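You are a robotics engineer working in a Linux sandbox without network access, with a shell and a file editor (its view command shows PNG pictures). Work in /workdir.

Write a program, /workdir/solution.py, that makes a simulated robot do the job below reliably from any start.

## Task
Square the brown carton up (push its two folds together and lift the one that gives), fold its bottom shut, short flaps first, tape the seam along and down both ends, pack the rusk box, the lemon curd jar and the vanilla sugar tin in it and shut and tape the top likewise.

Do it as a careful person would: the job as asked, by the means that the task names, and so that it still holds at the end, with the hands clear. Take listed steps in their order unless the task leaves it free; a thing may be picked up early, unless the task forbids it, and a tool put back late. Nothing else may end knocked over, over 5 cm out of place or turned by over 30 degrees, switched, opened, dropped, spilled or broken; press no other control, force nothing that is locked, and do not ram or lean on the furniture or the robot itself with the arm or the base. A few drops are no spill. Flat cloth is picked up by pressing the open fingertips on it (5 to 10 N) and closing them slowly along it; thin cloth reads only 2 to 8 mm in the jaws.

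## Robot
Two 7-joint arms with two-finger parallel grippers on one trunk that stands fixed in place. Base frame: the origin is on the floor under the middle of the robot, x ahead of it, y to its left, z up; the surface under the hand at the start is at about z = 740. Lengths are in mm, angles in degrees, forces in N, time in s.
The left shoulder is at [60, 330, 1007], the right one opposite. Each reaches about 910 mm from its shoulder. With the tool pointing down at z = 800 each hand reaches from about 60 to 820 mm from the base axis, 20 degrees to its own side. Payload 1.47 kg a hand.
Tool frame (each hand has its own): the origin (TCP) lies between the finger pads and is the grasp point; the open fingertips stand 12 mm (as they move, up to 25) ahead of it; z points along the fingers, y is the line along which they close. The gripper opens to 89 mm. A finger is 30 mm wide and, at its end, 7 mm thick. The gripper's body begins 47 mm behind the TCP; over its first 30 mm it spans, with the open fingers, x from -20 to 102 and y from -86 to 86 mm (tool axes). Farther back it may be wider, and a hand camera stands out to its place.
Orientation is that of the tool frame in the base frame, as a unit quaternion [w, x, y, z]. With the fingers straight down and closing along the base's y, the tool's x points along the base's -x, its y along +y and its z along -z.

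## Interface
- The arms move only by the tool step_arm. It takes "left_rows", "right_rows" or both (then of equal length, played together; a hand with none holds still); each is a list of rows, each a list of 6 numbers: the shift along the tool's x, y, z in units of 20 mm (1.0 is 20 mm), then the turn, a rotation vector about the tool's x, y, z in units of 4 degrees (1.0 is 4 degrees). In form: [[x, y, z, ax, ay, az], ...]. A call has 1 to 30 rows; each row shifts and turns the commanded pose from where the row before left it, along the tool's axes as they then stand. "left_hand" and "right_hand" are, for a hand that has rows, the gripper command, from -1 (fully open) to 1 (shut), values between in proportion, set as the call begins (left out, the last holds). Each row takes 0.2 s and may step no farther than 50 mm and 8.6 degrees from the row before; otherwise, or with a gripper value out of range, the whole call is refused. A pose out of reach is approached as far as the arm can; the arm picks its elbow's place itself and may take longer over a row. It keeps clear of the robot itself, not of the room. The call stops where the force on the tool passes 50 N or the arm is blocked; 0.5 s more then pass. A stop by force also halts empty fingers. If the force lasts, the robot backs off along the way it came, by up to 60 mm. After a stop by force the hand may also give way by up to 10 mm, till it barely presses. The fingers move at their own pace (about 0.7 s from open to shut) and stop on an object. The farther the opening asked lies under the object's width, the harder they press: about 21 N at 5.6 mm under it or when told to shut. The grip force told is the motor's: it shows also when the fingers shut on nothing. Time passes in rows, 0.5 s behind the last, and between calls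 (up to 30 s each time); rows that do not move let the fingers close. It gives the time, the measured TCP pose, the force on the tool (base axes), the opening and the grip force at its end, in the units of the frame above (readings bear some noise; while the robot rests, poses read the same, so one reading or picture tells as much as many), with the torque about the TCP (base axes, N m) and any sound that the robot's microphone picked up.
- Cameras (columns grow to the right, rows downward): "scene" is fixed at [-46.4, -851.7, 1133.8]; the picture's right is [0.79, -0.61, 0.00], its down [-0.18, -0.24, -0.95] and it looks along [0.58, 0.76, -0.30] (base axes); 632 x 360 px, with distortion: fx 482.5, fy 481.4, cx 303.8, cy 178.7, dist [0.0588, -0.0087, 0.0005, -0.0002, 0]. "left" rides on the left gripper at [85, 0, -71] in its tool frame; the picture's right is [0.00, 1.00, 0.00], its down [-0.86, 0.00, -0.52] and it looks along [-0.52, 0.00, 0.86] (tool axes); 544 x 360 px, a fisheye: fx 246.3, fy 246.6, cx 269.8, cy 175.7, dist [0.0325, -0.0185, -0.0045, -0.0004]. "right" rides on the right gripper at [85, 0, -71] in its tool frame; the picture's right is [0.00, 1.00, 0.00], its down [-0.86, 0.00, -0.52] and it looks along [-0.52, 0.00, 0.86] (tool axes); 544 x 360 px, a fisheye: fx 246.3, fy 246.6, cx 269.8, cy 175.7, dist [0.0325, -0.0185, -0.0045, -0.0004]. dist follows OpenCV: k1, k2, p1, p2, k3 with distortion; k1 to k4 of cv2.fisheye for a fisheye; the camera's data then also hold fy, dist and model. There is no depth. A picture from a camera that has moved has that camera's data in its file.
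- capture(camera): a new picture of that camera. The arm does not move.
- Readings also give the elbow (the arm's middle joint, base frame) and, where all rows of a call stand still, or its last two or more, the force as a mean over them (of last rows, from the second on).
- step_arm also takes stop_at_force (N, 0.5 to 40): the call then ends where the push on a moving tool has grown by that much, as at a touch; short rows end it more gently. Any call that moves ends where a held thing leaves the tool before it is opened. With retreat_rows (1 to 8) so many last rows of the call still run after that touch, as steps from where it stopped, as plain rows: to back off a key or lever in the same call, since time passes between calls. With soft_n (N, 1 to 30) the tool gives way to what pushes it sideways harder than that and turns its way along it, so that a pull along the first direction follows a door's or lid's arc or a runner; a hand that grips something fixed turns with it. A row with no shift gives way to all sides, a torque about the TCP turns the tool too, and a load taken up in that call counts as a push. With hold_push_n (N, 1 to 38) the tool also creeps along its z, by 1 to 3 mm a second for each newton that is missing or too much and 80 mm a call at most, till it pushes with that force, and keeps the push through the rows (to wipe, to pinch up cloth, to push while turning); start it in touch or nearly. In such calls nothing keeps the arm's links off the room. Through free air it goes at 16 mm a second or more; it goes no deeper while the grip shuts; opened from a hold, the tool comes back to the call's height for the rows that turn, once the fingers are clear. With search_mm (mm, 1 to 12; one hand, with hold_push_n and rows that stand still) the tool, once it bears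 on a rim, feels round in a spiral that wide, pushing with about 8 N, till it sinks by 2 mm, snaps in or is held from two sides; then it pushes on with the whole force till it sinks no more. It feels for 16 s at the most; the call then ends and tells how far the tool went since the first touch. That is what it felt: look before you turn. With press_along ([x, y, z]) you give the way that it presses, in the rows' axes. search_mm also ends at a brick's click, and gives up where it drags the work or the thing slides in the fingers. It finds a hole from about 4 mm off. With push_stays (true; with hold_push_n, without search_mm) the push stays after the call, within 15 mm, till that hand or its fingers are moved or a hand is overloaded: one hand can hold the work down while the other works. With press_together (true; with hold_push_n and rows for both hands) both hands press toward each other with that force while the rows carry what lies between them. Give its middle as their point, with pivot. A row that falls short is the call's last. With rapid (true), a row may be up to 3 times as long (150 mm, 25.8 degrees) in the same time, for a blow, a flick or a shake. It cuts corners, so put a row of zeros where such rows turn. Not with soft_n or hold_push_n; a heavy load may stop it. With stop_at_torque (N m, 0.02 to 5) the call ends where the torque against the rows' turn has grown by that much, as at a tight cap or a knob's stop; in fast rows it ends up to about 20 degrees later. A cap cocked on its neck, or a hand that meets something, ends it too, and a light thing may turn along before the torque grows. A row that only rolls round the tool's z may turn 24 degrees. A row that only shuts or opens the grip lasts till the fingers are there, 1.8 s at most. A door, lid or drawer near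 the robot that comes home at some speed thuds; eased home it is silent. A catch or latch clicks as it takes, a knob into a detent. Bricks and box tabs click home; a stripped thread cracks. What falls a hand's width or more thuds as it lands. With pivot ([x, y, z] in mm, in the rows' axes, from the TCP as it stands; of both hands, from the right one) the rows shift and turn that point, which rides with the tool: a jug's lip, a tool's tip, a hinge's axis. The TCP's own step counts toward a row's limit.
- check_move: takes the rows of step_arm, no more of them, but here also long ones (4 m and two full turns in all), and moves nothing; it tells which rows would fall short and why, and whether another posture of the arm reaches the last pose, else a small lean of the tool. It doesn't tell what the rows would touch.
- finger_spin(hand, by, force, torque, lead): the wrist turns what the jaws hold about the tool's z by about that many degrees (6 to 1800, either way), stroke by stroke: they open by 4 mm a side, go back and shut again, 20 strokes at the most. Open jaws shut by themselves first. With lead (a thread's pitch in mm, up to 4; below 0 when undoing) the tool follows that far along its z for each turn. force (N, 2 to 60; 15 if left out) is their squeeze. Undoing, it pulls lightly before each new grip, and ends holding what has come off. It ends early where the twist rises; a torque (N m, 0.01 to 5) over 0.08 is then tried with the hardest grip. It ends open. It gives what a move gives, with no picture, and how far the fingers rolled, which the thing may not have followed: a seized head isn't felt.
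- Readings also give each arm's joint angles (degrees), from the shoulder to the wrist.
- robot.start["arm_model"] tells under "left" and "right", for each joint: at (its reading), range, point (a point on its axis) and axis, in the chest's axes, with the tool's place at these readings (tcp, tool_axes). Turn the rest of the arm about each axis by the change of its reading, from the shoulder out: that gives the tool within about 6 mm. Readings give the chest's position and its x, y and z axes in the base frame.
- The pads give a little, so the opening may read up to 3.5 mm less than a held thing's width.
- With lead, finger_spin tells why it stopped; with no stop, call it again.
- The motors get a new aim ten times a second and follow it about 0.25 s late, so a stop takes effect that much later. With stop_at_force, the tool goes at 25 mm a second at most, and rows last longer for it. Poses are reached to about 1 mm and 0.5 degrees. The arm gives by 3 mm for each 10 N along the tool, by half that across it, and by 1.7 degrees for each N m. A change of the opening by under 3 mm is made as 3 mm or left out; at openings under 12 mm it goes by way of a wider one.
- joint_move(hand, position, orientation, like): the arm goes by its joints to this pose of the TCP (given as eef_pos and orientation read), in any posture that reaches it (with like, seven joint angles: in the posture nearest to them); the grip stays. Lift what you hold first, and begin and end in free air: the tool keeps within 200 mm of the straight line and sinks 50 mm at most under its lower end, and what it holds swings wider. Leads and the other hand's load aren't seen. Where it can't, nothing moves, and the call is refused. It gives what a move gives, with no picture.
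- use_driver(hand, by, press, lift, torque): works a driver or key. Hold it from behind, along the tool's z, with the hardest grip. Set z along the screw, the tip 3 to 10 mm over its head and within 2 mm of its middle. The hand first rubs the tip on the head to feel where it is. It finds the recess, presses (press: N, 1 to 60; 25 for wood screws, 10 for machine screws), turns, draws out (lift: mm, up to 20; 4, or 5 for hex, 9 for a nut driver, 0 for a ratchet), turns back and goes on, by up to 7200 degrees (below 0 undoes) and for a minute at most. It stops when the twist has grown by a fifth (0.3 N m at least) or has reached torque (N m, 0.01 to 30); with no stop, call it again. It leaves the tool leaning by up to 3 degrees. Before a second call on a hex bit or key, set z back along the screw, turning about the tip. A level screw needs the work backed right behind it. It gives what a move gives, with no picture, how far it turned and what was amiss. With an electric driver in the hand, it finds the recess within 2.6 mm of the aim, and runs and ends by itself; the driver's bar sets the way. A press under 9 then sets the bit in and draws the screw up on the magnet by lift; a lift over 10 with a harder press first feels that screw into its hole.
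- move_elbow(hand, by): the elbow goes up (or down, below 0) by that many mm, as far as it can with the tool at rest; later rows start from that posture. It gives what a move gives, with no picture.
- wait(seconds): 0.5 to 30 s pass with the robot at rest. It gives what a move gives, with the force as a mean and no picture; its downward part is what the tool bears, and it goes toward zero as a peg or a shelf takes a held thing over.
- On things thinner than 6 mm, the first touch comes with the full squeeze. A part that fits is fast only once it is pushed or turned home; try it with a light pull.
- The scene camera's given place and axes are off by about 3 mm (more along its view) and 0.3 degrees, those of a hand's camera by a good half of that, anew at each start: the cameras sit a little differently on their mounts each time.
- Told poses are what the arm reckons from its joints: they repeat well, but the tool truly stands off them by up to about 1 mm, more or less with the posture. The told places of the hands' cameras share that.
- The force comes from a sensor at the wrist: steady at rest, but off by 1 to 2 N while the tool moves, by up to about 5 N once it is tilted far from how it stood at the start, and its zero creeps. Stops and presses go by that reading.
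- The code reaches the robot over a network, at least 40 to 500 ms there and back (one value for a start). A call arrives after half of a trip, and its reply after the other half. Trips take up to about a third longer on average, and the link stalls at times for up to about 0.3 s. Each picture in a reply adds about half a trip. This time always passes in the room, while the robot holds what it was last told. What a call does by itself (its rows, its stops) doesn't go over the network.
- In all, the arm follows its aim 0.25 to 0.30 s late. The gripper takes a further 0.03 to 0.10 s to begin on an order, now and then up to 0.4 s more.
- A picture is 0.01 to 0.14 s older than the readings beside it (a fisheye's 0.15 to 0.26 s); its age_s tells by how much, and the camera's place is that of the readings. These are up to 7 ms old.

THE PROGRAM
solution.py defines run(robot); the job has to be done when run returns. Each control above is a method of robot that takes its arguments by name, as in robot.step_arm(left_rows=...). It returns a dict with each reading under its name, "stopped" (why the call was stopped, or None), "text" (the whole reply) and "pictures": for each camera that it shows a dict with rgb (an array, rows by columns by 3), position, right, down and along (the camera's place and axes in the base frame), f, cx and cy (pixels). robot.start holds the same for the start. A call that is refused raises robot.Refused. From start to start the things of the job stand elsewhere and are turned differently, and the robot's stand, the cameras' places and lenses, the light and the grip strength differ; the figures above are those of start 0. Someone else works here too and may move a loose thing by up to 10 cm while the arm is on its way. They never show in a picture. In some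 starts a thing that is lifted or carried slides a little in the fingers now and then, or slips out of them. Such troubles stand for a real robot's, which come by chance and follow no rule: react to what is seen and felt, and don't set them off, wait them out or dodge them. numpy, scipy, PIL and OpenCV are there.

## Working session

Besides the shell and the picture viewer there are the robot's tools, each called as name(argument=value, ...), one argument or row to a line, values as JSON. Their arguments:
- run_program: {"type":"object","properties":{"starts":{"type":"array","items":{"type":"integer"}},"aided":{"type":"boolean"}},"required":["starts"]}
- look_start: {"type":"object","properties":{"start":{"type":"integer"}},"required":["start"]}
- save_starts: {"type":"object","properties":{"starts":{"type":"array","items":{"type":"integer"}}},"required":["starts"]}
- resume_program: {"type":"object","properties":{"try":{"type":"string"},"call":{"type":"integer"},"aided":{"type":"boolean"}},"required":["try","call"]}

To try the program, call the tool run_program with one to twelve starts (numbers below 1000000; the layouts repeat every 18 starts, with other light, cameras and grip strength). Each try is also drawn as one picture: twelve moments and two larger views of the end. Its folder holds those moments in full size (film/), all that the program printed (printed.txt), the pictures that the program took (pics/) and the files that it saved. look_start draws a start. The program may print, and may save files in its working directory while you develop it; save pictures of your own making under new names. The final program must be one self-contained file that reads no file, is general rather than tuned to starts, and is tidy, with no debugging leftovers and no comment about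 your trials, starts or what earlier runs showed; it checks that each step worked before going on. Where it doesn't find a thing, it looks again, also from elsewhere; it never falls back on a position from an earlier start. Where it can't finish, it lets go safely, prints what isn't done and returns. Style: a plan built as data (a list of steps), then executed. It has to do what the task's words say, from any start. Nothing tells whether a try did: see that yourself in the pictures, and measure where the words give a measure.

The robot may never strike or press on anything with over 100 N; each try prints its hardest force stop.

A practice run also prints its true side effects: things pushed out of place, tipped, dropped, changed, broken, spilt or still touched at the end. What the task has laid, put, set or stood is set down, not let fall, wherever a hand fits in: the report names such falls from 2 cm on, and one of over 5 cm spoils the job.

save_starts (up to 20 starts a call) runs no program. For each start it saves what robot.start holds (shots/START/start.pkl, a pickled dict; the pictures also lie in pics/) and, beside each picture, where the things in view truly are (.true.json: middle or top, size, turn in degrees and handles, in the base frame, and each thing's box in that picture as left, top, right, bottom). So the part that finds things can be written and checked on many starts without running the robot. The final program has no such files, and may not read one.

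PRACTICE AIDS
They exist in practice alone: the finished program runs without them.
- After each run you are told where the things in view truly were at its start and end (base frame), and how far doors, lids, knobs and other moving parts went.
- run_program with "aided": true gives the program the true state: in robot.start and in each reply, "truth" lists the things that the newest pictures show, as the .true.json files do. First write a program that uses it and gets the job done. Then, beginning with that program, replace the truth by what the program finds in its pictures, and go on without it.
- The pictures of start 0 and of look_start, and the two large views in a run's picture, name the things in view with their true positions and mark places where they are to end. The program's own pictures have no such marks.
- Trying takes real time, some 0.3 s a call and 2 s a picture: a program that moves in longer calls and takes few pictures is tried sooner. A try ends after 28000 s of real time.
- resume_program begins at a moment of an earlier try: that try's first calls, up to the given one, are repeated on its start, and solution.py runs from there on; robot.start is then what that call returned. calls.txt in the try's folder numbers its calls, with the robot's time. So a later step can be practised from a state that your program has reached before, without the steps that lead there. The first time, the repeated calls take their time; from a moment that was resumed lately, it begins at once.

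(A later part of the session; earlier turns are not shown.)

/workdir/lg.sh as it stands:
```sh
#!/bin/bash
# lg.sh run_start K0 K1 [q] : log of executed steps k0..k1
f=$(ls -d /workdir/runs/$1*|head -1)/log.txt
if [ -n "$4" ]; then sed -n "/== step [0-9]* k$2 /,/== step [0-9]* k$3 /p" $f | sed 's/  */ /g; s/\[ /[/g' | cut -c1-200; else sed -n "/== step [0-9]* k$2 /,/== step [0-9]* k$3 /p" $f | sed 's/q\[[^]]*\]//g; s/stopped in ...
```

```bash
cd /workdir && sed -n 341,670p src/d_job.py; cat src/e_plan.py
```

```text
        """Takes the carton between both hands, by its end walls, and sets it down with its frame at end."""
        rig, start = self.rig, self.box

        def hands(carton, off):
            poses = {}
            for hand, side in SIDE.items():
                slope, wrist = stance[hand]
                T = pose(np.zeros(3), [-side * cos(slope), 0, -sin(slope)], -Z)
                T = touching(T, [-15, 0, tip_length(45)], [side * (END + off), 0, 0])
                poses[hand] = carton @ shift(0, *contact) @ turn(X, wrist) @ T
            return poses

        def squeeze(carton):
            return (rig.force('right') - rig.force('left')) @ carton[:3, 0] / 2

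        def lifted(s):
            T = between(start, end, s)
            return raised(T, TABLE + 10 - at(T, corners)[:, 2].min())

        rig.travel(start[2, 3] + corners[:, 2].max() + 60, **hands(start, 32), grips={'left': 45, 'right': 45})
        rig.move(**hands(start, 18), speed=12, rest=2)
        free, off = squeeze(start), -4.
        for _ in range(5):
            rig.move(**hands(start, off), speed=3, rest=2)
            missing = 8 - (squeeze(start) - free)
            if abs(missing) < 1.2:
                break
            off -= float(np.clip(missing * 0.7, -3, 3))
        require(abs(missing) < 3, 'the carton is not between the hands')
        path = [hands(lifted(s), off) for s in np.linspace(0, 1, 16)]
        rig.move(**{hand: [p[hand] for p in path] for hand in HANDS}, speed=16, swing=6, rest=2)
        rig.move(**hands(raised(end, -0.5), off), speed=4, rest=1)
        rig.move(**{hand: [T, raised(T, 60)] for hand, T in hands(end, 22).items()}, speed=15)

    def roll(self, state, result, height, offset, contact, left, right):
        """Rolls the carton a quarter turn away from the robot; its middle ends that high and that far off its spot."""
        self.find_box(state)
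        start, goal = self.box, shift(*offset, height) @ self.spot
        self.carry(goal @ turn(X, -90), box_corners(*EXTENT[state]), contact, {'left': left, 'right': right})
        self.box = goal
        try:
            self.find_box(result)
        except Trouble:
            self.box = start
            raise

    # ---- flaps

    def fold_short_flaps(self, peak):
        rig = self.rig
        F = self.place_box('open', 'shorts in').pose

        def tips(angles, off=0.):
            return {hand: [F @ on_flap(downward(np.zeros(3), 90 - 90 * side, np.interp(a, [110, 150], [15, 6]), 90 - 90 * side),
                                       np.array([side * HALF_U, 0, SHORT_HINGE]), side * X, a,
                                       np.interp(a, [110, 165], [52, 42]), off) for a in angles]
                    for hand, side in SIDE.items()}
        start = tips([0], 14)
        rig.travel(F[2, 3] + ON_FLAPS + 45, start['left'][0], start['right'][0], grips={'left': 0, 'right': 0})
        require(not rig.move(**tips([0, 10, 20]), speed=9, stop_at_force=15), 'a short flap is jammed')
        rig.move(**tips([*steps(20, peak, 8), *[peak] * SET_ROWS, *steps(peak, 55, 10)]), speed=9)
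        rig.move(**{hand: shift(F[:3, :3] @ [side * 45, 0, 80]) @ rig.aim[hand] for hand, side in SIDE.items()}, speed=20)
        angles = self.find_box('shorts in', 'open').figures
        require(min(angles.get(side, 0) for side in HANDS) > 48 and gap(F, self.box)[0] < 35, 'a short flap is not folded in')

    def fold_long_flaps(self):
        rig = self.rig
        fit = self.place_box('shorts in', *['ajar', 'shut'] * self.folded)
        F, clear = fit.pose, fit.pose[2, 3] + ON_FLAPS + 45
        near_angle, far_angle = (fit.figures.get('long', 88) + side * fit.figures.get('uneven', 0) for side in (-1, 1))

        def fork(height):
            v = np.interp(height, [-5, 12], [46, 37])
            return F @ touching(downward(np.zeros(3), 90, 12, 90), [15, 0, tip_length(89)], [0, v, SHORT_HINGE + height])

        def near_tool(angle):
            return ASIDE @ downward(np.zeros(3), -90, np.interp(angle, [0, 55], [12, 25]), -90)

        def near_face(angle, off=0., radius=47.):
            return F @ on_flap(near_tool(angle), np.array([-45, -HALF_V, LONG_HINGE]), -Y, angle, radius, off)

        def near(angle, bite=0.):
            if angle > 65:
                return near_face(angle, 0, np.interp(angle, [65, 73], [74, 47]))
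            along, outer = Z * cos(angle) + Y * sin(angle), Z * sin(angle) - Y * cos(angle)
            edge = [-45, -HALF_V, LONG_HINGE] + (FLAP - bite * np.interp(angle, [35, 62], [1, 0])) * along + CARD * outer
            return F @ touching(near_tool(angle), [0, 6, tip_length(0)], edge)

        def far(angle, off=0.):
            T = downward(np.zeros(3), 90, np.interp(angle, [0, 70], [12, 25]), 90)
            return F @ on_flap(T, np.array([88, HALF_V, LONG_HINGE]), Y, angle, np.interp(angle, [40, 90], [60, 55]), off)

        if fit.name == 'shorts in':
            rig.travel(clear, near(near_angle, -20), fork(50), grips={'left': 0, 'right': 89})
            free = rig.force('left')
            rig.move(near(near_angle, -3), [fork(12), fork(-5)], speed=6, rest=1)
            require(rig.force('right')[2] < 18, 'the short flaps do not go down')
            bite = self.feel('left', near(near_angle), -Z, 2., 6, free)
            self.folded = True
            rig.move(left=[near(a, bite) for a in (*steps(near_angle, 65, 5), *steps(65, 73, 2), *steps(73, 90, 5))]
                     + [self.holder(-45, -42, -15)], speed=7, rest=2)
            require((rig.force('left') - free)[2] > 5, 'the first long flap did not go down')
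            rig.move(right=[fork(12), fork(40)], speed=10)
            rig.travel(clear, right=far(far_angle, 25), grips={'right': 0})
            rig.move(right=[far(a) for a in (far_angle, *steps(far_angle, 90, 8))] + [far(90, -8)], speed=9)
        else:
            angles = [min(near_angle, far_angle) - 5, *steps(min(near_angle, far_angle) - 5, 90, 6)]
            rig.travel(clear, near_face(angles[0], 20), far(angles[0], 20), grips={'left': 0, 'right': 0})
            rig.move([near_face(a) for a in angles] + [self.holder(-45, -42, -15)], [far(a) for a in angles] + [far(90, -8)], speed=7)
        self.hold = self.holder(35, -6, -11, 30)
        rig.move(left=[self.holder(-45, -42, -2), self.holder(35, -6, 0, 30), self.hold], speed=6, rest=1)
        rig.move(right=shift(F[:3, :3] @ [30, 30, 70]) @ rig.aim['right'], speed=12)

    def holder(self, u, v, height, lean=25.):
        """The left hand with its fingertips' lower edge that high above the shut flaps."""
        T = ASIDE @ downward(np.zeros(3), -90, lean, -90)
        return self.box @ touching(T, [15, 6, tip_length(0)], [u, v, ON_BOTTOM + height])

    def spread_long_flaps(self):
        """Bends the long top flaps outward, which makes room for the hand."""
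        self.place_box('open')
        self.bend_long_flaps(0, -97, -40)
        self.folded = False
        self.find_box('spread')

    def raise_long_flaps(self):
        """Bends them back until they stand about upright, but not in the short flaps' way."""
        for more in (0, 2, 5, 8):
            angles = self.place_box('spread' if self.spread else 'open').figures
            angle, uneven = angles['long'], abs(angles.get('uneven', 0))
            if angle < -15:
                self.bend_long_flaps(angle + 5, 3 + more, -18)
            elif angle + uneven / 2 > -2:
                self.bend_long_flaps(angle, -25 - more, -7)
            else:
                return
        raise Trouble('the long flaps do not stand upright')

    def bend_long_flaps(self, first, peak, last):
        """Pushes both long flaps at once from the first angle to the peak, and lets them spring back to the last."""
        rig, F = self.rig, self.box

        def tip(side, angle, off):
            T = (ASIDE if side < 0 else np.eye(4)) @ downward(np.zeros(3), 0, 15, 90 * side)
            hinge = np.array([-25, side * HALF_V, LONG_HINGE])
            if peak < first:
                return on_flap(T, hinge, side * Y, angle, 62, off, inside=True)
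            edge = hinge + FLAP * (Z * cos(angle) - side * Y * sin(angle)) + side * (CARD + off) * Y
            return touching(T, [0, 12.5 * side, tip_length(0) - 16], edge)

        def tips(angles, off=0.):
            return {hand: [F @ tip(side, a, off) for a in angles] for hand, side in SIDE.items()}
        start = tips([first], 16 if peak < first else 22)
        for hand in ('right', 'left'):
            rig.travel(F[2, 3] + ON_FLAPS + 45, **{hand: start[hand][0]}, grips={hand: 0})
        rig.move(**tips([first, *steps(first, peak, 8), *[peak] * SET_ROWS, *steps(peak, last, 10)]), speed=9)
        self.spread = last < -30
        rig.move(**{hand: raised(rig.aim[hand], 70) for hand in HANDS}, speed=20)

    # ---- taping

    def roller(self, u, height, tilt, v=0.):
        """The hand that holds the roller at u and that high above the shut flaps, the handle tilted ahead.

        Beside the seam the gun leans back over it, which keeps the wrist in reach."""
        gun = pose(np.zeros(3), Y, -Z * cos(tilt) - X * sin(tilt))
        return self.box @ shift(u, v, ON_BOTTOM + height) @ turn(X, v / 8) @ gun @ self.in_hand

    def lay_tape(self):
        rig = self.rig
        self.find_box('held shut')
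        self.pick_gun()
        wall, top = END + ROLLER, ROLLER
        rig.move(right=self.gun_swing() + [self.roller(150, 30, 10, 72), self.roller(-50, 30, 10, 72),
                                           self.roller(-wall - 30, 20, 12, 20)], speed=24, swing=5)
        rig.move(left=self.hold, right=self.roller(-wall - 14, -FIRST_LEG, 8), speed=12, rest=2)
        rig.settle('right')
        require(abs(self.eyes.look('right').red_patch() - self.hub_seen).max() < 12, 'the tape gun has slid in the fingers')
        free = rig.force('right')
        start = -wall + self.feel('right', self.roller(-wall, -FIRST_LEG, 8), X, 2., WALL_PUSH, free, 1.5)
        rig.move(right=[self.roller(start, 19, 8), self.roller(-END + 8, 19, 10), self.roller(-END + 10, 9, 10)], speed=4)
        level = top - self.feel('right', self.roller(-END + 12, top, 10), -Z, 4., SEAM_PUSH, free)
        rig.move(left=[raised(self.hold, 18), self.holder(-20, -68, 8, 32), self.holder(-20, -68, -10, 32)], speed=10)
        rig.move(right=[self.roller(20, level, 25), self.roller(END - 10, level - 2, 52)], speed=7, swing=3)
        corner = ((END + 4, level - 2), (wall + 11, level + 1), (wall + 11, -22))
        rig.move(right=[self.roller(u, height, 52) for u, height in corner], speed=3)
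        finish = wall - self.feel('right', self.roller(wall, -22, 52), -X, -2., WALL_PUSH, free, 1.5)
        rig.move(right=self.roller(finish, -LAST_LEG, 52), speed=4, rest=2)
        for tilt in (38, 33):
            rig.move(right=self.roller(finish, -LAST_LEG, tilt), swing=2, rest=2)

    def leave_tape(self):
        rig = self.rig
        wall = END + ROLLER
        rig.move(right=[self.roller(wall + 40, -LAST_LEG, 36), self.roller(wall + 60, 0, 20)], speed=8, swing=4, rest=2)
        rig.move(left=[self.holder(-20, -68, 10, 32), self.holder(-150, -66, 110)], speed=20)
        self.put_gun_down()
        self.withdraw('left')

    def check_tape(self):
        F = self.find_box('shut').pose
        seen = {0: self.eyes.last}
        tools = {hand: self.eyes.above(at(F, side * 270, 0, ON_BOTTOM), yaw_of(F) + 90, 200) for hand, side in SIDE.items()}
        self.rig.travel(F[2, 3] + ON_BOTTOM + 110, **tools)
        seen.update({side: self.eyes.look(hand) for hand, side in SIDE.items()})
        for end, where in ((0, 'along the seam'), (-1, 'down the left end'), (1, 'down the right end')):
            require(seen[end].find(TAPE[end], F, 0, 0).score > TAPE[end].least, f'there is no tape {where}')

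    # ---- packing

    def inside(self, name):
        """Where the last look into the carton shows the good, if it does."""
        u, v, floor, heading, _ = PLACES[name]
        fit = self.eyes.last.find(WARES[name], self.box @ frame(u, v, floor, heading), 170, WARES[name].swing)
        u, v, _ = at(inv(self.box), fit.pose[:3, 3])
        return fit.pose if fit.score > 0.48 and abs(u) < HALF_U and abs(v) < HALF_V else None

    def find_good(self, name):
        hands = sorted(HANDS, key=lambda hand: abs(self.goods[name][1, 3] + 60 - SHOULDER[hand][1]))
        self.withdraw(hands[1])
        fit = self.eyes.follow(hands[0], [WARES[name]], self.goods[name])
        if not fit:
            self.withdraw(hands[0])
            fit = self.eyes.search(hands, [WARES[name]], BOARD, 0)
        if gap(found(fit, name).pose, self.goods[name])[0] > 12:
            self.moved.add(name)
        self.goods[name] = fit.pose

    def choose_grip(self, name, hand, grip, place):
        """The cost of taking the good with that hand, and the good's frame turned the best way for it."""
        good = self.goods[name]
        others = [T for other, T in self.goods.items() if other != name and other not in self.packed]

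        def cost(T):
            fingers = at(T, [[0, 44, 0], [0, -44, 0]])
            room = min([50] + [np.linalg.norm(p - other[:3, 3]) for p in fingers for other in others])
            room = min(room, self.room_by_box(T @ grip) + 25)
            return (max(-40, *(strain(hand, P @ grip) for P in (T, raised(T, 150), raised(place, 150))))
                    + 2 * (50 - room) + max(0, at(T, 130, 0, 0)[0] - 600) / 3 + gap(T, place)[1] / 30)
        turns = np.arange(0, 360, 15 if name in LIDS else 180)
        return min(((cost(T), T) for T in (good @ turn(Z, yaw) for yaw in turns)), key=lambda option: option[0])

    def reach_for(self, name, grip, place):
        """Brings a hand over a good that stands outside the carton. Tells which hand, and the good's frame."""
        rig, clear = self.rig, self.box[2, 3] + ON_FLAPS + 70
        hand = min(HANDS, key=lambda hand: self.choose_grip(name, hand, grip, place)[0])
        self.withdraw('right' if hand == 'left' else 'left')
        T = self.choose_grip(name, hand, grip, place)[1]
        rig.travel(clear, **{hand: raised(T @ grip, 85)}, grips={hand: GOODS[name][1] + 20})
        fit = self.eyes.look(hand).find(WARES[name], self.goods[name], 18, min(12, WARES[name].swing))
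        require(fit.score > 0.8 * WARES[name].least, f'the {name} is no longer where it was')
        T, self.goods[name] = fit.pose @ inv(self.goods[name]) @ T, fit.pose
        if name in self.moved:
            T[2, 3] = self.feel_level(hand, name, T @ grip)
        return hand, T

    def feel_level(self, hand, name, tool):
        """Touches the top of a good to tell whether it stands on the board or on the table."""
        rig, (_, width, height) = self.rig, GOODS[name]
        corner = SHUT_TIP[(SHUT_TIP @ tool[2, :3]).argmin()] * [1, 0, 1]
        probe = touching(tool, corner, [*self.goods[name][:2, 3], BOARD + height])
        rig.grip(**{hand: 0})
        rig.move(**{hand: raised(probe, 8)}, speed=15)
        on_board = rig.move(**{hand: raised(probe, -5)}, speed=1, stop_at_force=2)
        rig.move(**{hand: raised(probe, 30)}, speed=15)
        rig.grip(**{hand: width + 20})
        return BOARD if on_board else TABLE

    def pack(self, name):
        rig = self.rig
        F = self.place_box('spread').pose
        u, v, floor, heading, lean = PLACES[name]
        place, width = F @ frame(u, v, floor, heading), GOODS[name][1]
        grip = downward([0 if name in LIDS else 4, 0, 28], 0, lean, 0) @ shift(0, 0, -16)
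        fallen = self.inside(name)
        if fallen is None:
            self.find_good(name)
            hand, T = self.reach_for(name, grip, place)
            rig.move(**{hand: raised(T @ grip, 35)}, speed=20)
        else:
            hand, T = 'right', fallen @ turn(Z, 180 * (gap(fallen, place)[1] > 90))
            self.withdraw('left')
            rig.travel(F[2, 3] + ON_FLAPS + 65, right=raised(T @ grip, 150), grips={hand: width + 12})
        require(not rig.move(**{hand: T @ grip}, speed=5, stop_at_force=6), f'the fingers do not get round the {name}')
        rig.take(hand, width - 1, width - 9, name)
        try:
            rig.travel(F[2, 3] + ON_FLAPS + 65, **{hand: raised(place @ grip, 150)}, speed=25)
            rig.approach(**{hand: raised(place @ grip, 25)})
            rig.move(**{hand: raised(place @ grip, -8)}, speed=3, stop_at_force=3)
        finally:
            self.goods[name] = frame(*rig.aim[hand][:2, 3], BOARD, 0)
            self.moved.add(name)
        rig.release(hand, width + 6)
        rig.move(**{hand: raised(rig.aim[hand], 160)}, speed=15)
        self.find_box('spread')
        require(self.inside(name) is not None, f'the {name} is not seen in the carton')
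        self.packed.add(name)

    # ---- when a step has gone wrong

    def let_go(self):
        """Sets down what the hands hold and takes them out of the way."""
        rig = self.rig
        if 'right' not in rig.holds and self.in_hand is not None:
            self.gun = self.in_hand = None
        free = [hand for hand in HANDS if hand not in rig.holds]
        if free:
            backed = {hand: rig.aim[hand] @ shift(0, 0, -15) for hand in free}
            rig.move(**{hand: [T, in_reach(hand, raised(T, max(0, 1000 - T[2, 3])))] for hand, T in backed.items()}, speed=20)
        for hand in list(rig.holds):
            if self.in_hand is not None:
                rig.move(right=raised(rig.aim[hand], max(0, self.roller(0, 40, 10)[2, 3] - rig.aim[hand][2, 3])), speed=15)
                self.put_gun_down()
                continue
            rig.move(**{hand: raised(rig.aim[hand], TABLE + 30 - rig.aim[hand][2, 3])}, speed=5, stop_at_force=4)
            rig.release(hand, rig.width(hand) + 12)
            rig.move(**{hand: raised(rig.aim[hand], 1000 - rig.aim[hand][2, 3])}, speed=20)
        for hand in HANDS:
            self.withdraw(hand)


def found(fit, name):
    require(fit, f'the {name} is nowhere to be seen')
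    return fit


def box_corners(near, far, low, high):
    return np.array(list(itertools.product((-END, END), (near, far), (low, high))))


# ---------------------------------------------------------------- the plan

# A step: what it is for, the method that does it, its arguments, and by how many steps to go on after each failure.
Step = collections.namedtuple('Step', 'what action arguments fallback', defaults=((), (0,)))
TRIES = 5


def shut_and_tape(side, short_peak, jammed):
    return [
        Step(f'fold the short {side} flaps', Job.fold_short_flaps, (short_peak,), jammed),
        Step('have the tape gun at hand', Job.park_gun),
        Step(f'fold the long {side} flaps', Job.fold_long_flaps),
        Step(f'tape the {side} seam and both ends', Job.lay_tape, fallback=(-2,)),
        Step('put the tape gun down', Job.leave_tape, fallback=(1,)),
        Step('have the tape gun out of the way', Job.park_gun),
        Step(f'check the tape on the {side}', Job.check_tape, fallback=(0, -4))]


PLAN = [
    Step('find the things', Job.survey),
    Step('move the tape gun out of the way', Job.park_gun),
    Step('slide the flat carton to where there is room', Job.slide_flat),
    Step('square the carton up', Job.square_up, fallback=(-1,)),
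    Step('stand the carton bottom up', Job.roll, ('squared', 'open', ON_FLAPS, (0, 0), (0, 38), (31, 52), (32, 45))),
    *shut_and_tape('bottom', 145, (0,)),
    Step('lay the carton on its side', Job.roll, ('shut', 'on its side', FACE, (40, -10), (-38, 0), (36, 47), (32, 20))),
    Step('stand the carton on its bottom', Job.roll, ('on its side', 'open', ON_BOTTOM, (0, 0), (-29, 38), (49, 50), (38, 50))),
    Step('spread the long top flaps', Job.spread_long_flaps),
    *[Step(f'pack the {name}', Job.pack, (name,)) for name in GOODS],
    Step('raise the long top flaps', Job.raise_long_flaps),
    *shut_and_tape('top', 122, (-1, 0)),
    Step('put the tape gun back', Job.return_gun),
    Step('take the hands clear', Job.withdraw, HANDS)]


def execute(job, plan, refusal, index=0):
    """Works through the steps. Returns those that are left undone."""
    failures = collections.Counter()
    while index < len(plan):
        step = plan[index]
        try:
            step.action(job, *step.arguments)
            index += 1
        except (Trouble, refusal) as trouble:
            print(f'Could not {step.what}: {trouble}.')
            onward = step.fallback[failures[index] % len(step.fallback)]
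            failures[index] += 1
            for _ in range(3):
                try:
                    job.let_go()
                    break
                except (Trouble, refusal) as further:
                    print(f'While letting go: {further}.')
            if failures[index] >= TRIES:
                return plan[index:]
            index += onward
    return []


def run(robot):
    undone = execute(Job(robot), PLAN, robot.Refused)
    print('Not done: ' + '; '.join(step.what for step in undone) + '.' if undone else 'The carton is packed, shut and taped.')
```

```bash
cd /workdir && cat dev.py; ls runs | tail -8; ./lg.sh 063_start8 6 7 q | head -70
```

```text
"""dev wrapper: builds job.py from src/, truth-driven eyes, logging, resume at step boundaries"""
import sys,os,pickle,json,time,importlib.util
sys.path.insert(0,'/workdir')
import numpy as np
import job as J
from job import *
np.set_printoptions(precision=1,suppress=True,linewidth=200)
def tdict(t):
    if isinstance(t,dict): t=t.get('things',t)
    return {x['name'].replace('brown carton ',''):x for x in (t or [])}
def brief(T):
    c=T.get('brown carton')
    return (f"{c['centre']} {c['yaw']} {c['tilt']} " if c else '')+' '.join(f"{''.join(w[0] for w in k.split()) if 'bottom' not in k else k[0]+'Bf'}={x['now']:.0f}" for k,x in sorted(T.items()) if 'now' in x)
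class Counter:
    def __init__(s,robot): s.r=robot;s.n=0;s.start=robot.start;s.Refused=robot.Refused;s.last=None;s.moved=0;s.shots=[];s.tag='';s.w={}
    def __getattr__(s,k):
        f=getattr(s.r,k)
        def g(**a):
            r=f(**a);s.n+=1;s.last=r;s.w.update({h:r[h+'_width'] for h in HANDS if h+'_width' in r})
            if k=='capture':
                s.shots=s.shots[-1:];s.shots.append(dict(tool={h:(r[h+'_eef_pos'],r[h+'_orientation']) for h in HANDS if h+'_eef_pos' in r},n=s.n,tag=s.tag,cam=a['camera'],pic={**r['pictures'][a['camera']],'w':s.w.get(a['camera'],0)},truth=r.get('truth')))
                pickle.dump(s.shots[-1],open(f'shot_{s.n:03d}.pkl','wb'))
            elif k not in('check_move','wait'):
                s.moved=s.n
                hs=[h for h in HANDS if h+'_rows' in a or a.get('hand')==h]
                print(f"  #{s.n} t{r['clock']:.0f} {k[:4]}{len(a.get(hs[0]+'_rows',[])) if hs else ''}",*[f"{h[0]}:{np.array(r[h+'_eef_pos']).round().astype(int)} F{np.array(r[h+'_force'])} w{r[h+'_width']:.0f} q{np.array(r[h+'_joint angles']).round().astype(int)}".replace('  ',' ').replace('  ',' ') for h in hs],(r['stopped'] or '')[:90],*[l for l in r['text'].split('\n') if 'sound' in l.lower()])
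            return r
        return g
def true_pose(name,T,fit):
    if name in GOODS: c=T.get(name);return c and frame(*c['centre'][:2],c['centre'][2]-GOODS[name][2]/2,c['yaw'])
    if 'gun' in name: c=T.get('red tape gun');return c and frame(*c['centre'][:2],GUN_LEVEL,c['yaw'])@shift(141.5,-50.5*(-1 if 'up' in name else 1),0)
    c=T.get('brown carton')
    if not c or name=='tape': return None
    F=frame(*c['centre'][:2],fit.pose[2,3],-97+wrap(c['yaw']+97,180))
    return min((F@shift(0,d,0) for d in (76.6,-76.6)),key=lambda A:gap(A,fit.pose)[0]) if 45<c['tilt']<135 else F
def spy(R):
    find=J.View.find
    def logged(s,sought,guess,reach,swing):
        t0=time.process_time();f=find(s,sought,guess,reach,swing);T=tdict(R.shots[-1]['truth']);true=true_pose(f.name,T,f);e=''
        if true is not None: e=f"err {np.r_[at(inv(true),f.pose[:3,3])[:2],0 if f.name in LIDS else wrap(yaw_of(f.pose)-yaw_of(true),180 if f.name in GOODS else 360)]}"
        fl=' '.join(w for w in brief(T).split() if '=' in w and (w.startswith('lw') or w[1:3]==('Bf' if f.pose[2,3]>830 else 'tf'))) if f.name in CARTON and f.figures else ''
        print(f"   SEE#{R.shots[-1]['n']} {f.name} {f.score:.2f} {f.pose[:3,3].round().astype(int)} {yaw_of(f.pose):.0f} {e}",*[f'{k}={v:.0f}' for k,v in f.figures.items()],'|',fl,f'{time.process_time()-t0:.1f}s')
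        with open('finds.pkl','ab') as o: pickle.dump((R.shots[-1]['n'],sought.name,sought.outline.args if hasattr(sought.outline,'args') else (),guess,reach,swing,tuple(f)),o)
        return f
    J.View.find=logged
import clear
TRACE=set()
def watch(job):
    rig=job.rig;play=rig.play
    def logged(paths,grips,**o):
        w={h:grips.get(h,rig.width(h)) for h in HANDS};n=len(next(iter(paths.values())));d=[];g=[];low=[]
        for k in [*range(0,n,2),n-1]:
            T={h:paths[h][k] if h in paths else rig.aim[h] for h in HANDS}
            d.append(clear.hands(T['left'],w['left'],T['right'],w['right']))
            if job.in_hand is not None:
                G=at(T['right']@inv(job.in_hand),clear.GUN)
                g.append(clear.tree(int(w['left']/5)*5).query(at(inv(T['left']),G))[0].min())
        if min(d)<25 or (g and min(g)<25): print(f'   ! hands {min(d):.0f} at row {2*np.argmin(d)}/{n}',f'gun-left {min(g):.0f} at {2*np.argmin(g)}' if g else '')
        r=play(paths,grips,**o)
        if rig.robot.step in TRACE:
            rig.robot.capture(camera='scene');print('      >',brief(tdict(rig.robot.last.get('truth'))))
        return r
    rig.play=logged
def session(robot,plan=None,resume=None,stop=None,most=6):
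    """resume=(run, k): k-th executed step of that run"""
    out=sys.stdout;sys.stdout=open('log.txt','w',buffering=1)
    try: _session(robot,plan or J.PLAN,resume,stop,most)
    finally:
        sys.stdout=out;L=open('log.txt').read().split('\n')
        print([l for l in L if l.startswith('==')][-1][:90],*[l[:130] for l in L if l.startswith(('Could','While'))],sep='\n')
class Stop(Exception): pass
def _session(robot,plan,resume,stop,most):
    R=Counter(robot);job=J.Job(R);first=0;saved=[];watch(job);spy(R);fails=[0]
    if resume:
        saved=pickle.load(open(f'/workdir/runs/{resume[0]}/states.pkl','rb'))[:resume[1]+1]
        first,n,aim,holds,state=pickle.loads(saved.pop());R.n=R.moved=n;job.rig.aim=aim;job.rig.holds=holds;job.__dict__.update(state)
    def wrapped(i,st):
        def act(job,*a):
            saved.append(pickle.dumps((i,R.moved,job.rig.aim,job.rig.holds,{k:v for k,v in job.__dict__.items() if k not in('rig','eyes')})))
            pickle.dump(saved,open('states.pkl','wb'));R.step=i;R.tag=f'{i} {st.action.__name__}'
            print(f'== step {i} k{len(saved)-1} (resume call {R.moved})',st.what)
            if i==stop or fails[0]>=most: raise Stop
            try: st.action(job,*a)
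            except Trouble as e:
                fails[0]+=1;print('TROUBLE',e,'|',[x.lineno for x in __import__('traceback').extract_tb(e.__traceback__)][1:],job.rig.reading['text'][-150:].replace('\n',' '));R.tag='trouble'
                for c in('scene','right'): R.capture(camera=c);T=tdict(R.last.get('truth'));print('   TRUE',brief(T),*[f"{k}:{T[k]['centre']}{T[k]['yaw']},{T[k].get('tilt')}" for k in(*GOODS,'red tape gun') if k in T])
                raise
        return st._replace(action=act)
    try: print('== end; undone',len(J.execute(job,[wrapped(i,st) for i,st in enumerate(plan)],robot.Refused,first)))
    except Stop: pass
061_start4
061_start8
062_start17
062_start4
062_start8
063_start17
063_start4
063_start8
== step 6 k6 (resume call 110) park
 #112 t245 step8 r:[384 -329 1080] F[0.7 -0.3 0. ] w32 q[14 -43 -9 138 -8 71 8] 
 SEE#114 tape gun 0.42 [587 -444 770] -11 err [10.8 9.9 -1.6] | 0.1s
 SEE#114 upturned tape gun 0.45 [599 -375 770] -9 err [11.8 -20.9 -0.2] | 0.1s
 SEE#114 tape gun on edge 0.91 [586 -406 770] -10 err [4. 47.7 -0.8] | 0.1s
 #115 t248 step7 r:[340 -331 1054] F[0.7 -0.3 0.1] w32 q[10 -53 -5 147 -8 72 17] 
 SEE#117 tape gun 0.43 [586 -439 770] -9 err [8.8 14.7 -0.3] | 0.1s
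 SEE#117 upturned tape gun 0.46 [594 -368 770] -8 err [5.7 -15.4 1. ] | 0.1s
 SEE#117 tape gun on edge 0.94 [585 -403 770] -9 err [2.8 50.5 0.3] | 0.1s
 #118 t252 step7 r:[302 -358 1054] F[0.8 -0.4 -0.2] w32 q[8 -62 -8 150 -10 78 14] 
 SEE#120 tape gun 0.47 [584 -435 770] -8 err [6.8 18. 0.5] | 0.1s
 SEE#120 upturned tape gun 0.46 [597 -356 770] -5 err [6.7 -2.5 3.8] | 0.1s
 SEE#120 tape gun on edge 0.84 [588 -399 770] -8 err [4.2 54.8 1.5] | 0.1s
 #121 t256 step7 r:[324 -364 1030] F[0.7 -0.3 0. ] w50 q[9 -44 -12 142 -8 81 10] 
 #122 t264 step21 r:[324 -364 831] F[0.3 -0.4 0.1] w50 q[8 -28 -18 167 -14 41 10] 
 SEE#124 tape gun on edge 0.50 [588 -399 770] -8 err [4.4 54.6 1.5] | 0.0s
 #125 t269 step7 r:[324 -364 770] F[0.8 -0.3 0. ] w50 q[10 -13 -20 170 -12 23 9] 
 #126 t270 step1 r:[324 -364 769] F[0.5 -0.4 -0.2] w34 q[10 -13 -21 170 -12 22 8] 
 #127 t271 step1 r:[324 -364 769] F[0.5 -0.1 -0.3] w48 q[10 -13 -21 170 -12 22 8] 
TROUBLE the fingers missed the handle of the tape gun | [876, 838, 822, 289] allow a turn about the tool's z of: [180.0, -220.0] chest position: [0.2, 0.0, 1007.1] chest axes: [[1.0, 0.0, 0.0], [0.0, 
 TRUE [349.0, -161.0, 866.0] -97.0 90 bBf=0 btf=0 bw=89 fBf=0 ftf=2 ltf=0 lw=91 rBf=-0 rtf=-0 rw=91 rusk box:[620.0, 194.0, 770.0]-90.0,0 lemon curd jar:[531.0, 210.0, 772.0]-93.0,0 vanilla sugar tin:
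 TRUE [349.0, -161.0, 866.0] -97.0 90 bBf=0 btf=0 bw=89 fBf=0 ftf=2 ltf=0 lw=91 rBf=-0 rtf=-0 rw=91 rusk box:[620.0, 194.0, 770.0]-90.0,0 lemon curd jar:[531.0, 210.0, 772.0]-93.0,0 vanilla sugar tin:
Could not park: the fingers missed the handle of the tape gun.
 #130 t274 step12 l:[400 500 1045] F[0. -0.2 0. ] w45 q[-54 -21 23 123 8 76 -34] r:[325 -364 1000] F[0.4 -0.3 0. ] w49 q[9 -44 -13 147 -9 76 10] 
 #131 t276 step7 l:[401 501 1030] F[0.4 0.2 0.4] w45 q[-54 -21 23 126 8 74 -34] 
 #132 t278 step7 r:[402 -501 1030] F[0.2 0.1 0. ] w48 q[11 -22 -32 125 -12 75 -16] 
== step 6 k7 (resume call 132) park
```

```bash
cd /workdir && cat vt.py | head -60; ls runs/063_start8 runs/063_start8/pics | head -80
```

```text
"""vision tests on saved shots"""
import sys,glob,pickle,time,functools
import numpy as np,cv2,cam,dev,lay
from PIL import Image,ImageDraw
from job import *
def W(pic): return pic.get('w',0)
def shots(runs,f):
    for run in runs:
        for p in sorted(glob.glob(f'/workdir/runs/{run}*/shot_*.pkl')):
            s=pickle.load(open(p,'rb'))
            if s['cam']!='scene' and f(s): s['run']=p.split('/')[-2];s['T']=dev.tdict(s.get('truth'));yield s
def draw(pic,outline,fit,text='',k=2):
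    im=Image.fromarray(pic['rgb']).resize((544*k,360*k),Image.BICUBIC);d=ImageDraw.Draw(im)
    P=np.concatenate(outline(**fit.figures));uv=cam.project(pic,at(fit.pose,P[...,:3]))
    s=View(pic,W(pic)).support(P,fit.pose,np.zeros((1,3)),3,1.5)[0]
    for q,w in zip(uv,s):
        for u,v in q: d.ellipse([(u+.5)*k-1.2,(v+.5)*k-1.2,(u+.5)*k+1.2,(v+.5)*k+1.2],fill=(0,255,0) if w>.5 else (255,255,0) if w>.3 else (255,0,255))
    d.text((3,3),text,fill='yellow');return im
def sheet(ims,cols,crop=None):
    if crop: ims=[i.crop(crop) for i in ims]
    w,h=ims[0].size;o=Image.new('RGB',(w*cols,h*((len(ims)+cols-1)//cols)))
    for k,i in enumerate(ims): o.paste(i,(k%cols*w,k//cols*h))
    o.save('/workdir/tmp/v.png')
def err(true,fit,period=360): return np.r_[at(inv(true),fit.pose[:3,3])[:2],wrap(yaw_of(fit.pose)-yaw_of(true),period)]
K={"taped on side":"on side","bottom up":"open","bottom short":"shorts in","top short":"shorts in","shut":"held","taped bottom up":"shut"}
def box_true(s):
    c=s["T"]["brown carton"];up=45<c["tilt"]<135;z=c["centre"][2] if up else TABLE+FACE
    F=frame(*c["centre"][:2],z+(1.3 if z<800 else 0),-97+wrap(c["yaw"]+97,180))
    if up: return F@shift(0,76.6*(1 if z>830 else -1),0)
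    return F
def gun_true(c): return frame(*c['centre'][:2],GUN_LEVEL,c['yaw'])@shift(141.5,-50.5,0)
def sought_of(name,args):
    if name=='tape': return TAPE[args[0]]
    if name in CARTON: return CARTON[name]
    if name in WARES: return WARES[name]
    return [g for g in GUN.values() if g.name==name][0]
def finds(run):
    d=glob.glob(f'/workdir/runs/{run}*')[0];out=[]
    with open(d+'/finds.pkl','rb') as o:
        while True:
            try: n,name,args,guess,reach,swing,f=pickle.load(o)
            except EOFError: break
            out.append(dict(n=n,name=name,args=args,guess=guess,reach=reach,swing=swing,fit=Fit(*f),dir=d))
    return out
def load(d,n):
    s=pickle.load(open(f'{d}/shot_{n:03d}.pkl','rb'));s['T']=dev.tdict(s.get('truth'));return s
def show(items,cols=2,k=1.5,redo=False,crop=None):
    """items: (run,n,name or None)"""
    ims=[]
    for run,n,name in items:
        d=glob.glob(f'/workdir/runs/{run}*')[0];s=load(d,n)
        F=[f for f in finds(run) if f['n']==n and f['name']==name]
        if not F:
            im=Image.fromarray(s['pic']['rgb']).resize((1088,720),Image.BICUBIC);ImageDraw.Draw(im).text((3,3),f'{run} {n}',fill='yellow')
        else:
            f=F[-1];so=sought_of(f['name'],f['args']);fit=View(s['pic'],W(s['pic'])).find(so,f['guess'],f['reach'],f['swing']) if redo else f['fit']
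            im=draw(s['pic'],so.outline,fit,f'{run} {n} {name} {fit.score:.2f}')
        if crop: im=im.crop(crop)
        ims.append(im.resize((int(im.width*k/2),int(im.height*k/2)),Image.LANCZOS))
    sheet(ims,cols)
runs/063_start8:
calls.txt
film
film.png
finds.pkl
log.txt
pics
printed.txt
shot_003.pkl
shot_007.pkl
shot_011.pkl
shot_014.pkl
shot_016.pkl
shot_020.pkl
shot_022.pkl
shot_027.pkl
shot_031.pkl
shot_039.pkl
shot_048.pkl
shot_075.pkl
shot_078.pkl
shot_090.pkl
shot_092.pkl
shot_097.pkl
shot_103.pkl
shot_111.pkl
shot_114.pkl
shot_117.pkl
shot_120.pkl
shot_124.pkl
shot_128.pkl
shot_129.pkl
shot_135.pkl
shot_138.pkl
shot_142.pkl
shot_146.pkl
shot_147.pkl
shot_153.pkl
shot_156.pkl
shot_160.pkl
shot_164.pkl
shot_165.pkl
shot_171.pkl
shot_174.pkl
shot_178.pkl
shot_182.pkl
shot_183.pkl
solution.py
states.pkl

runs/063_start8/pics:
000_left.json
000_left.png
000_right.json
000_right.png
000_scene.json
000_scene.png
004_left.json
004_left.png
009_left.json
009_left.png
014_left.json
014_left.png
018_left.json
018_left.png
020_left.json
020_left.png
025_right.json
025_right.png
028_right.json
028_right.png
034_right.json
034_right.png
039_right.json
039_right.png
050_right.json
050_right.png
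063_right.json
063_right.png
099_right.json
```

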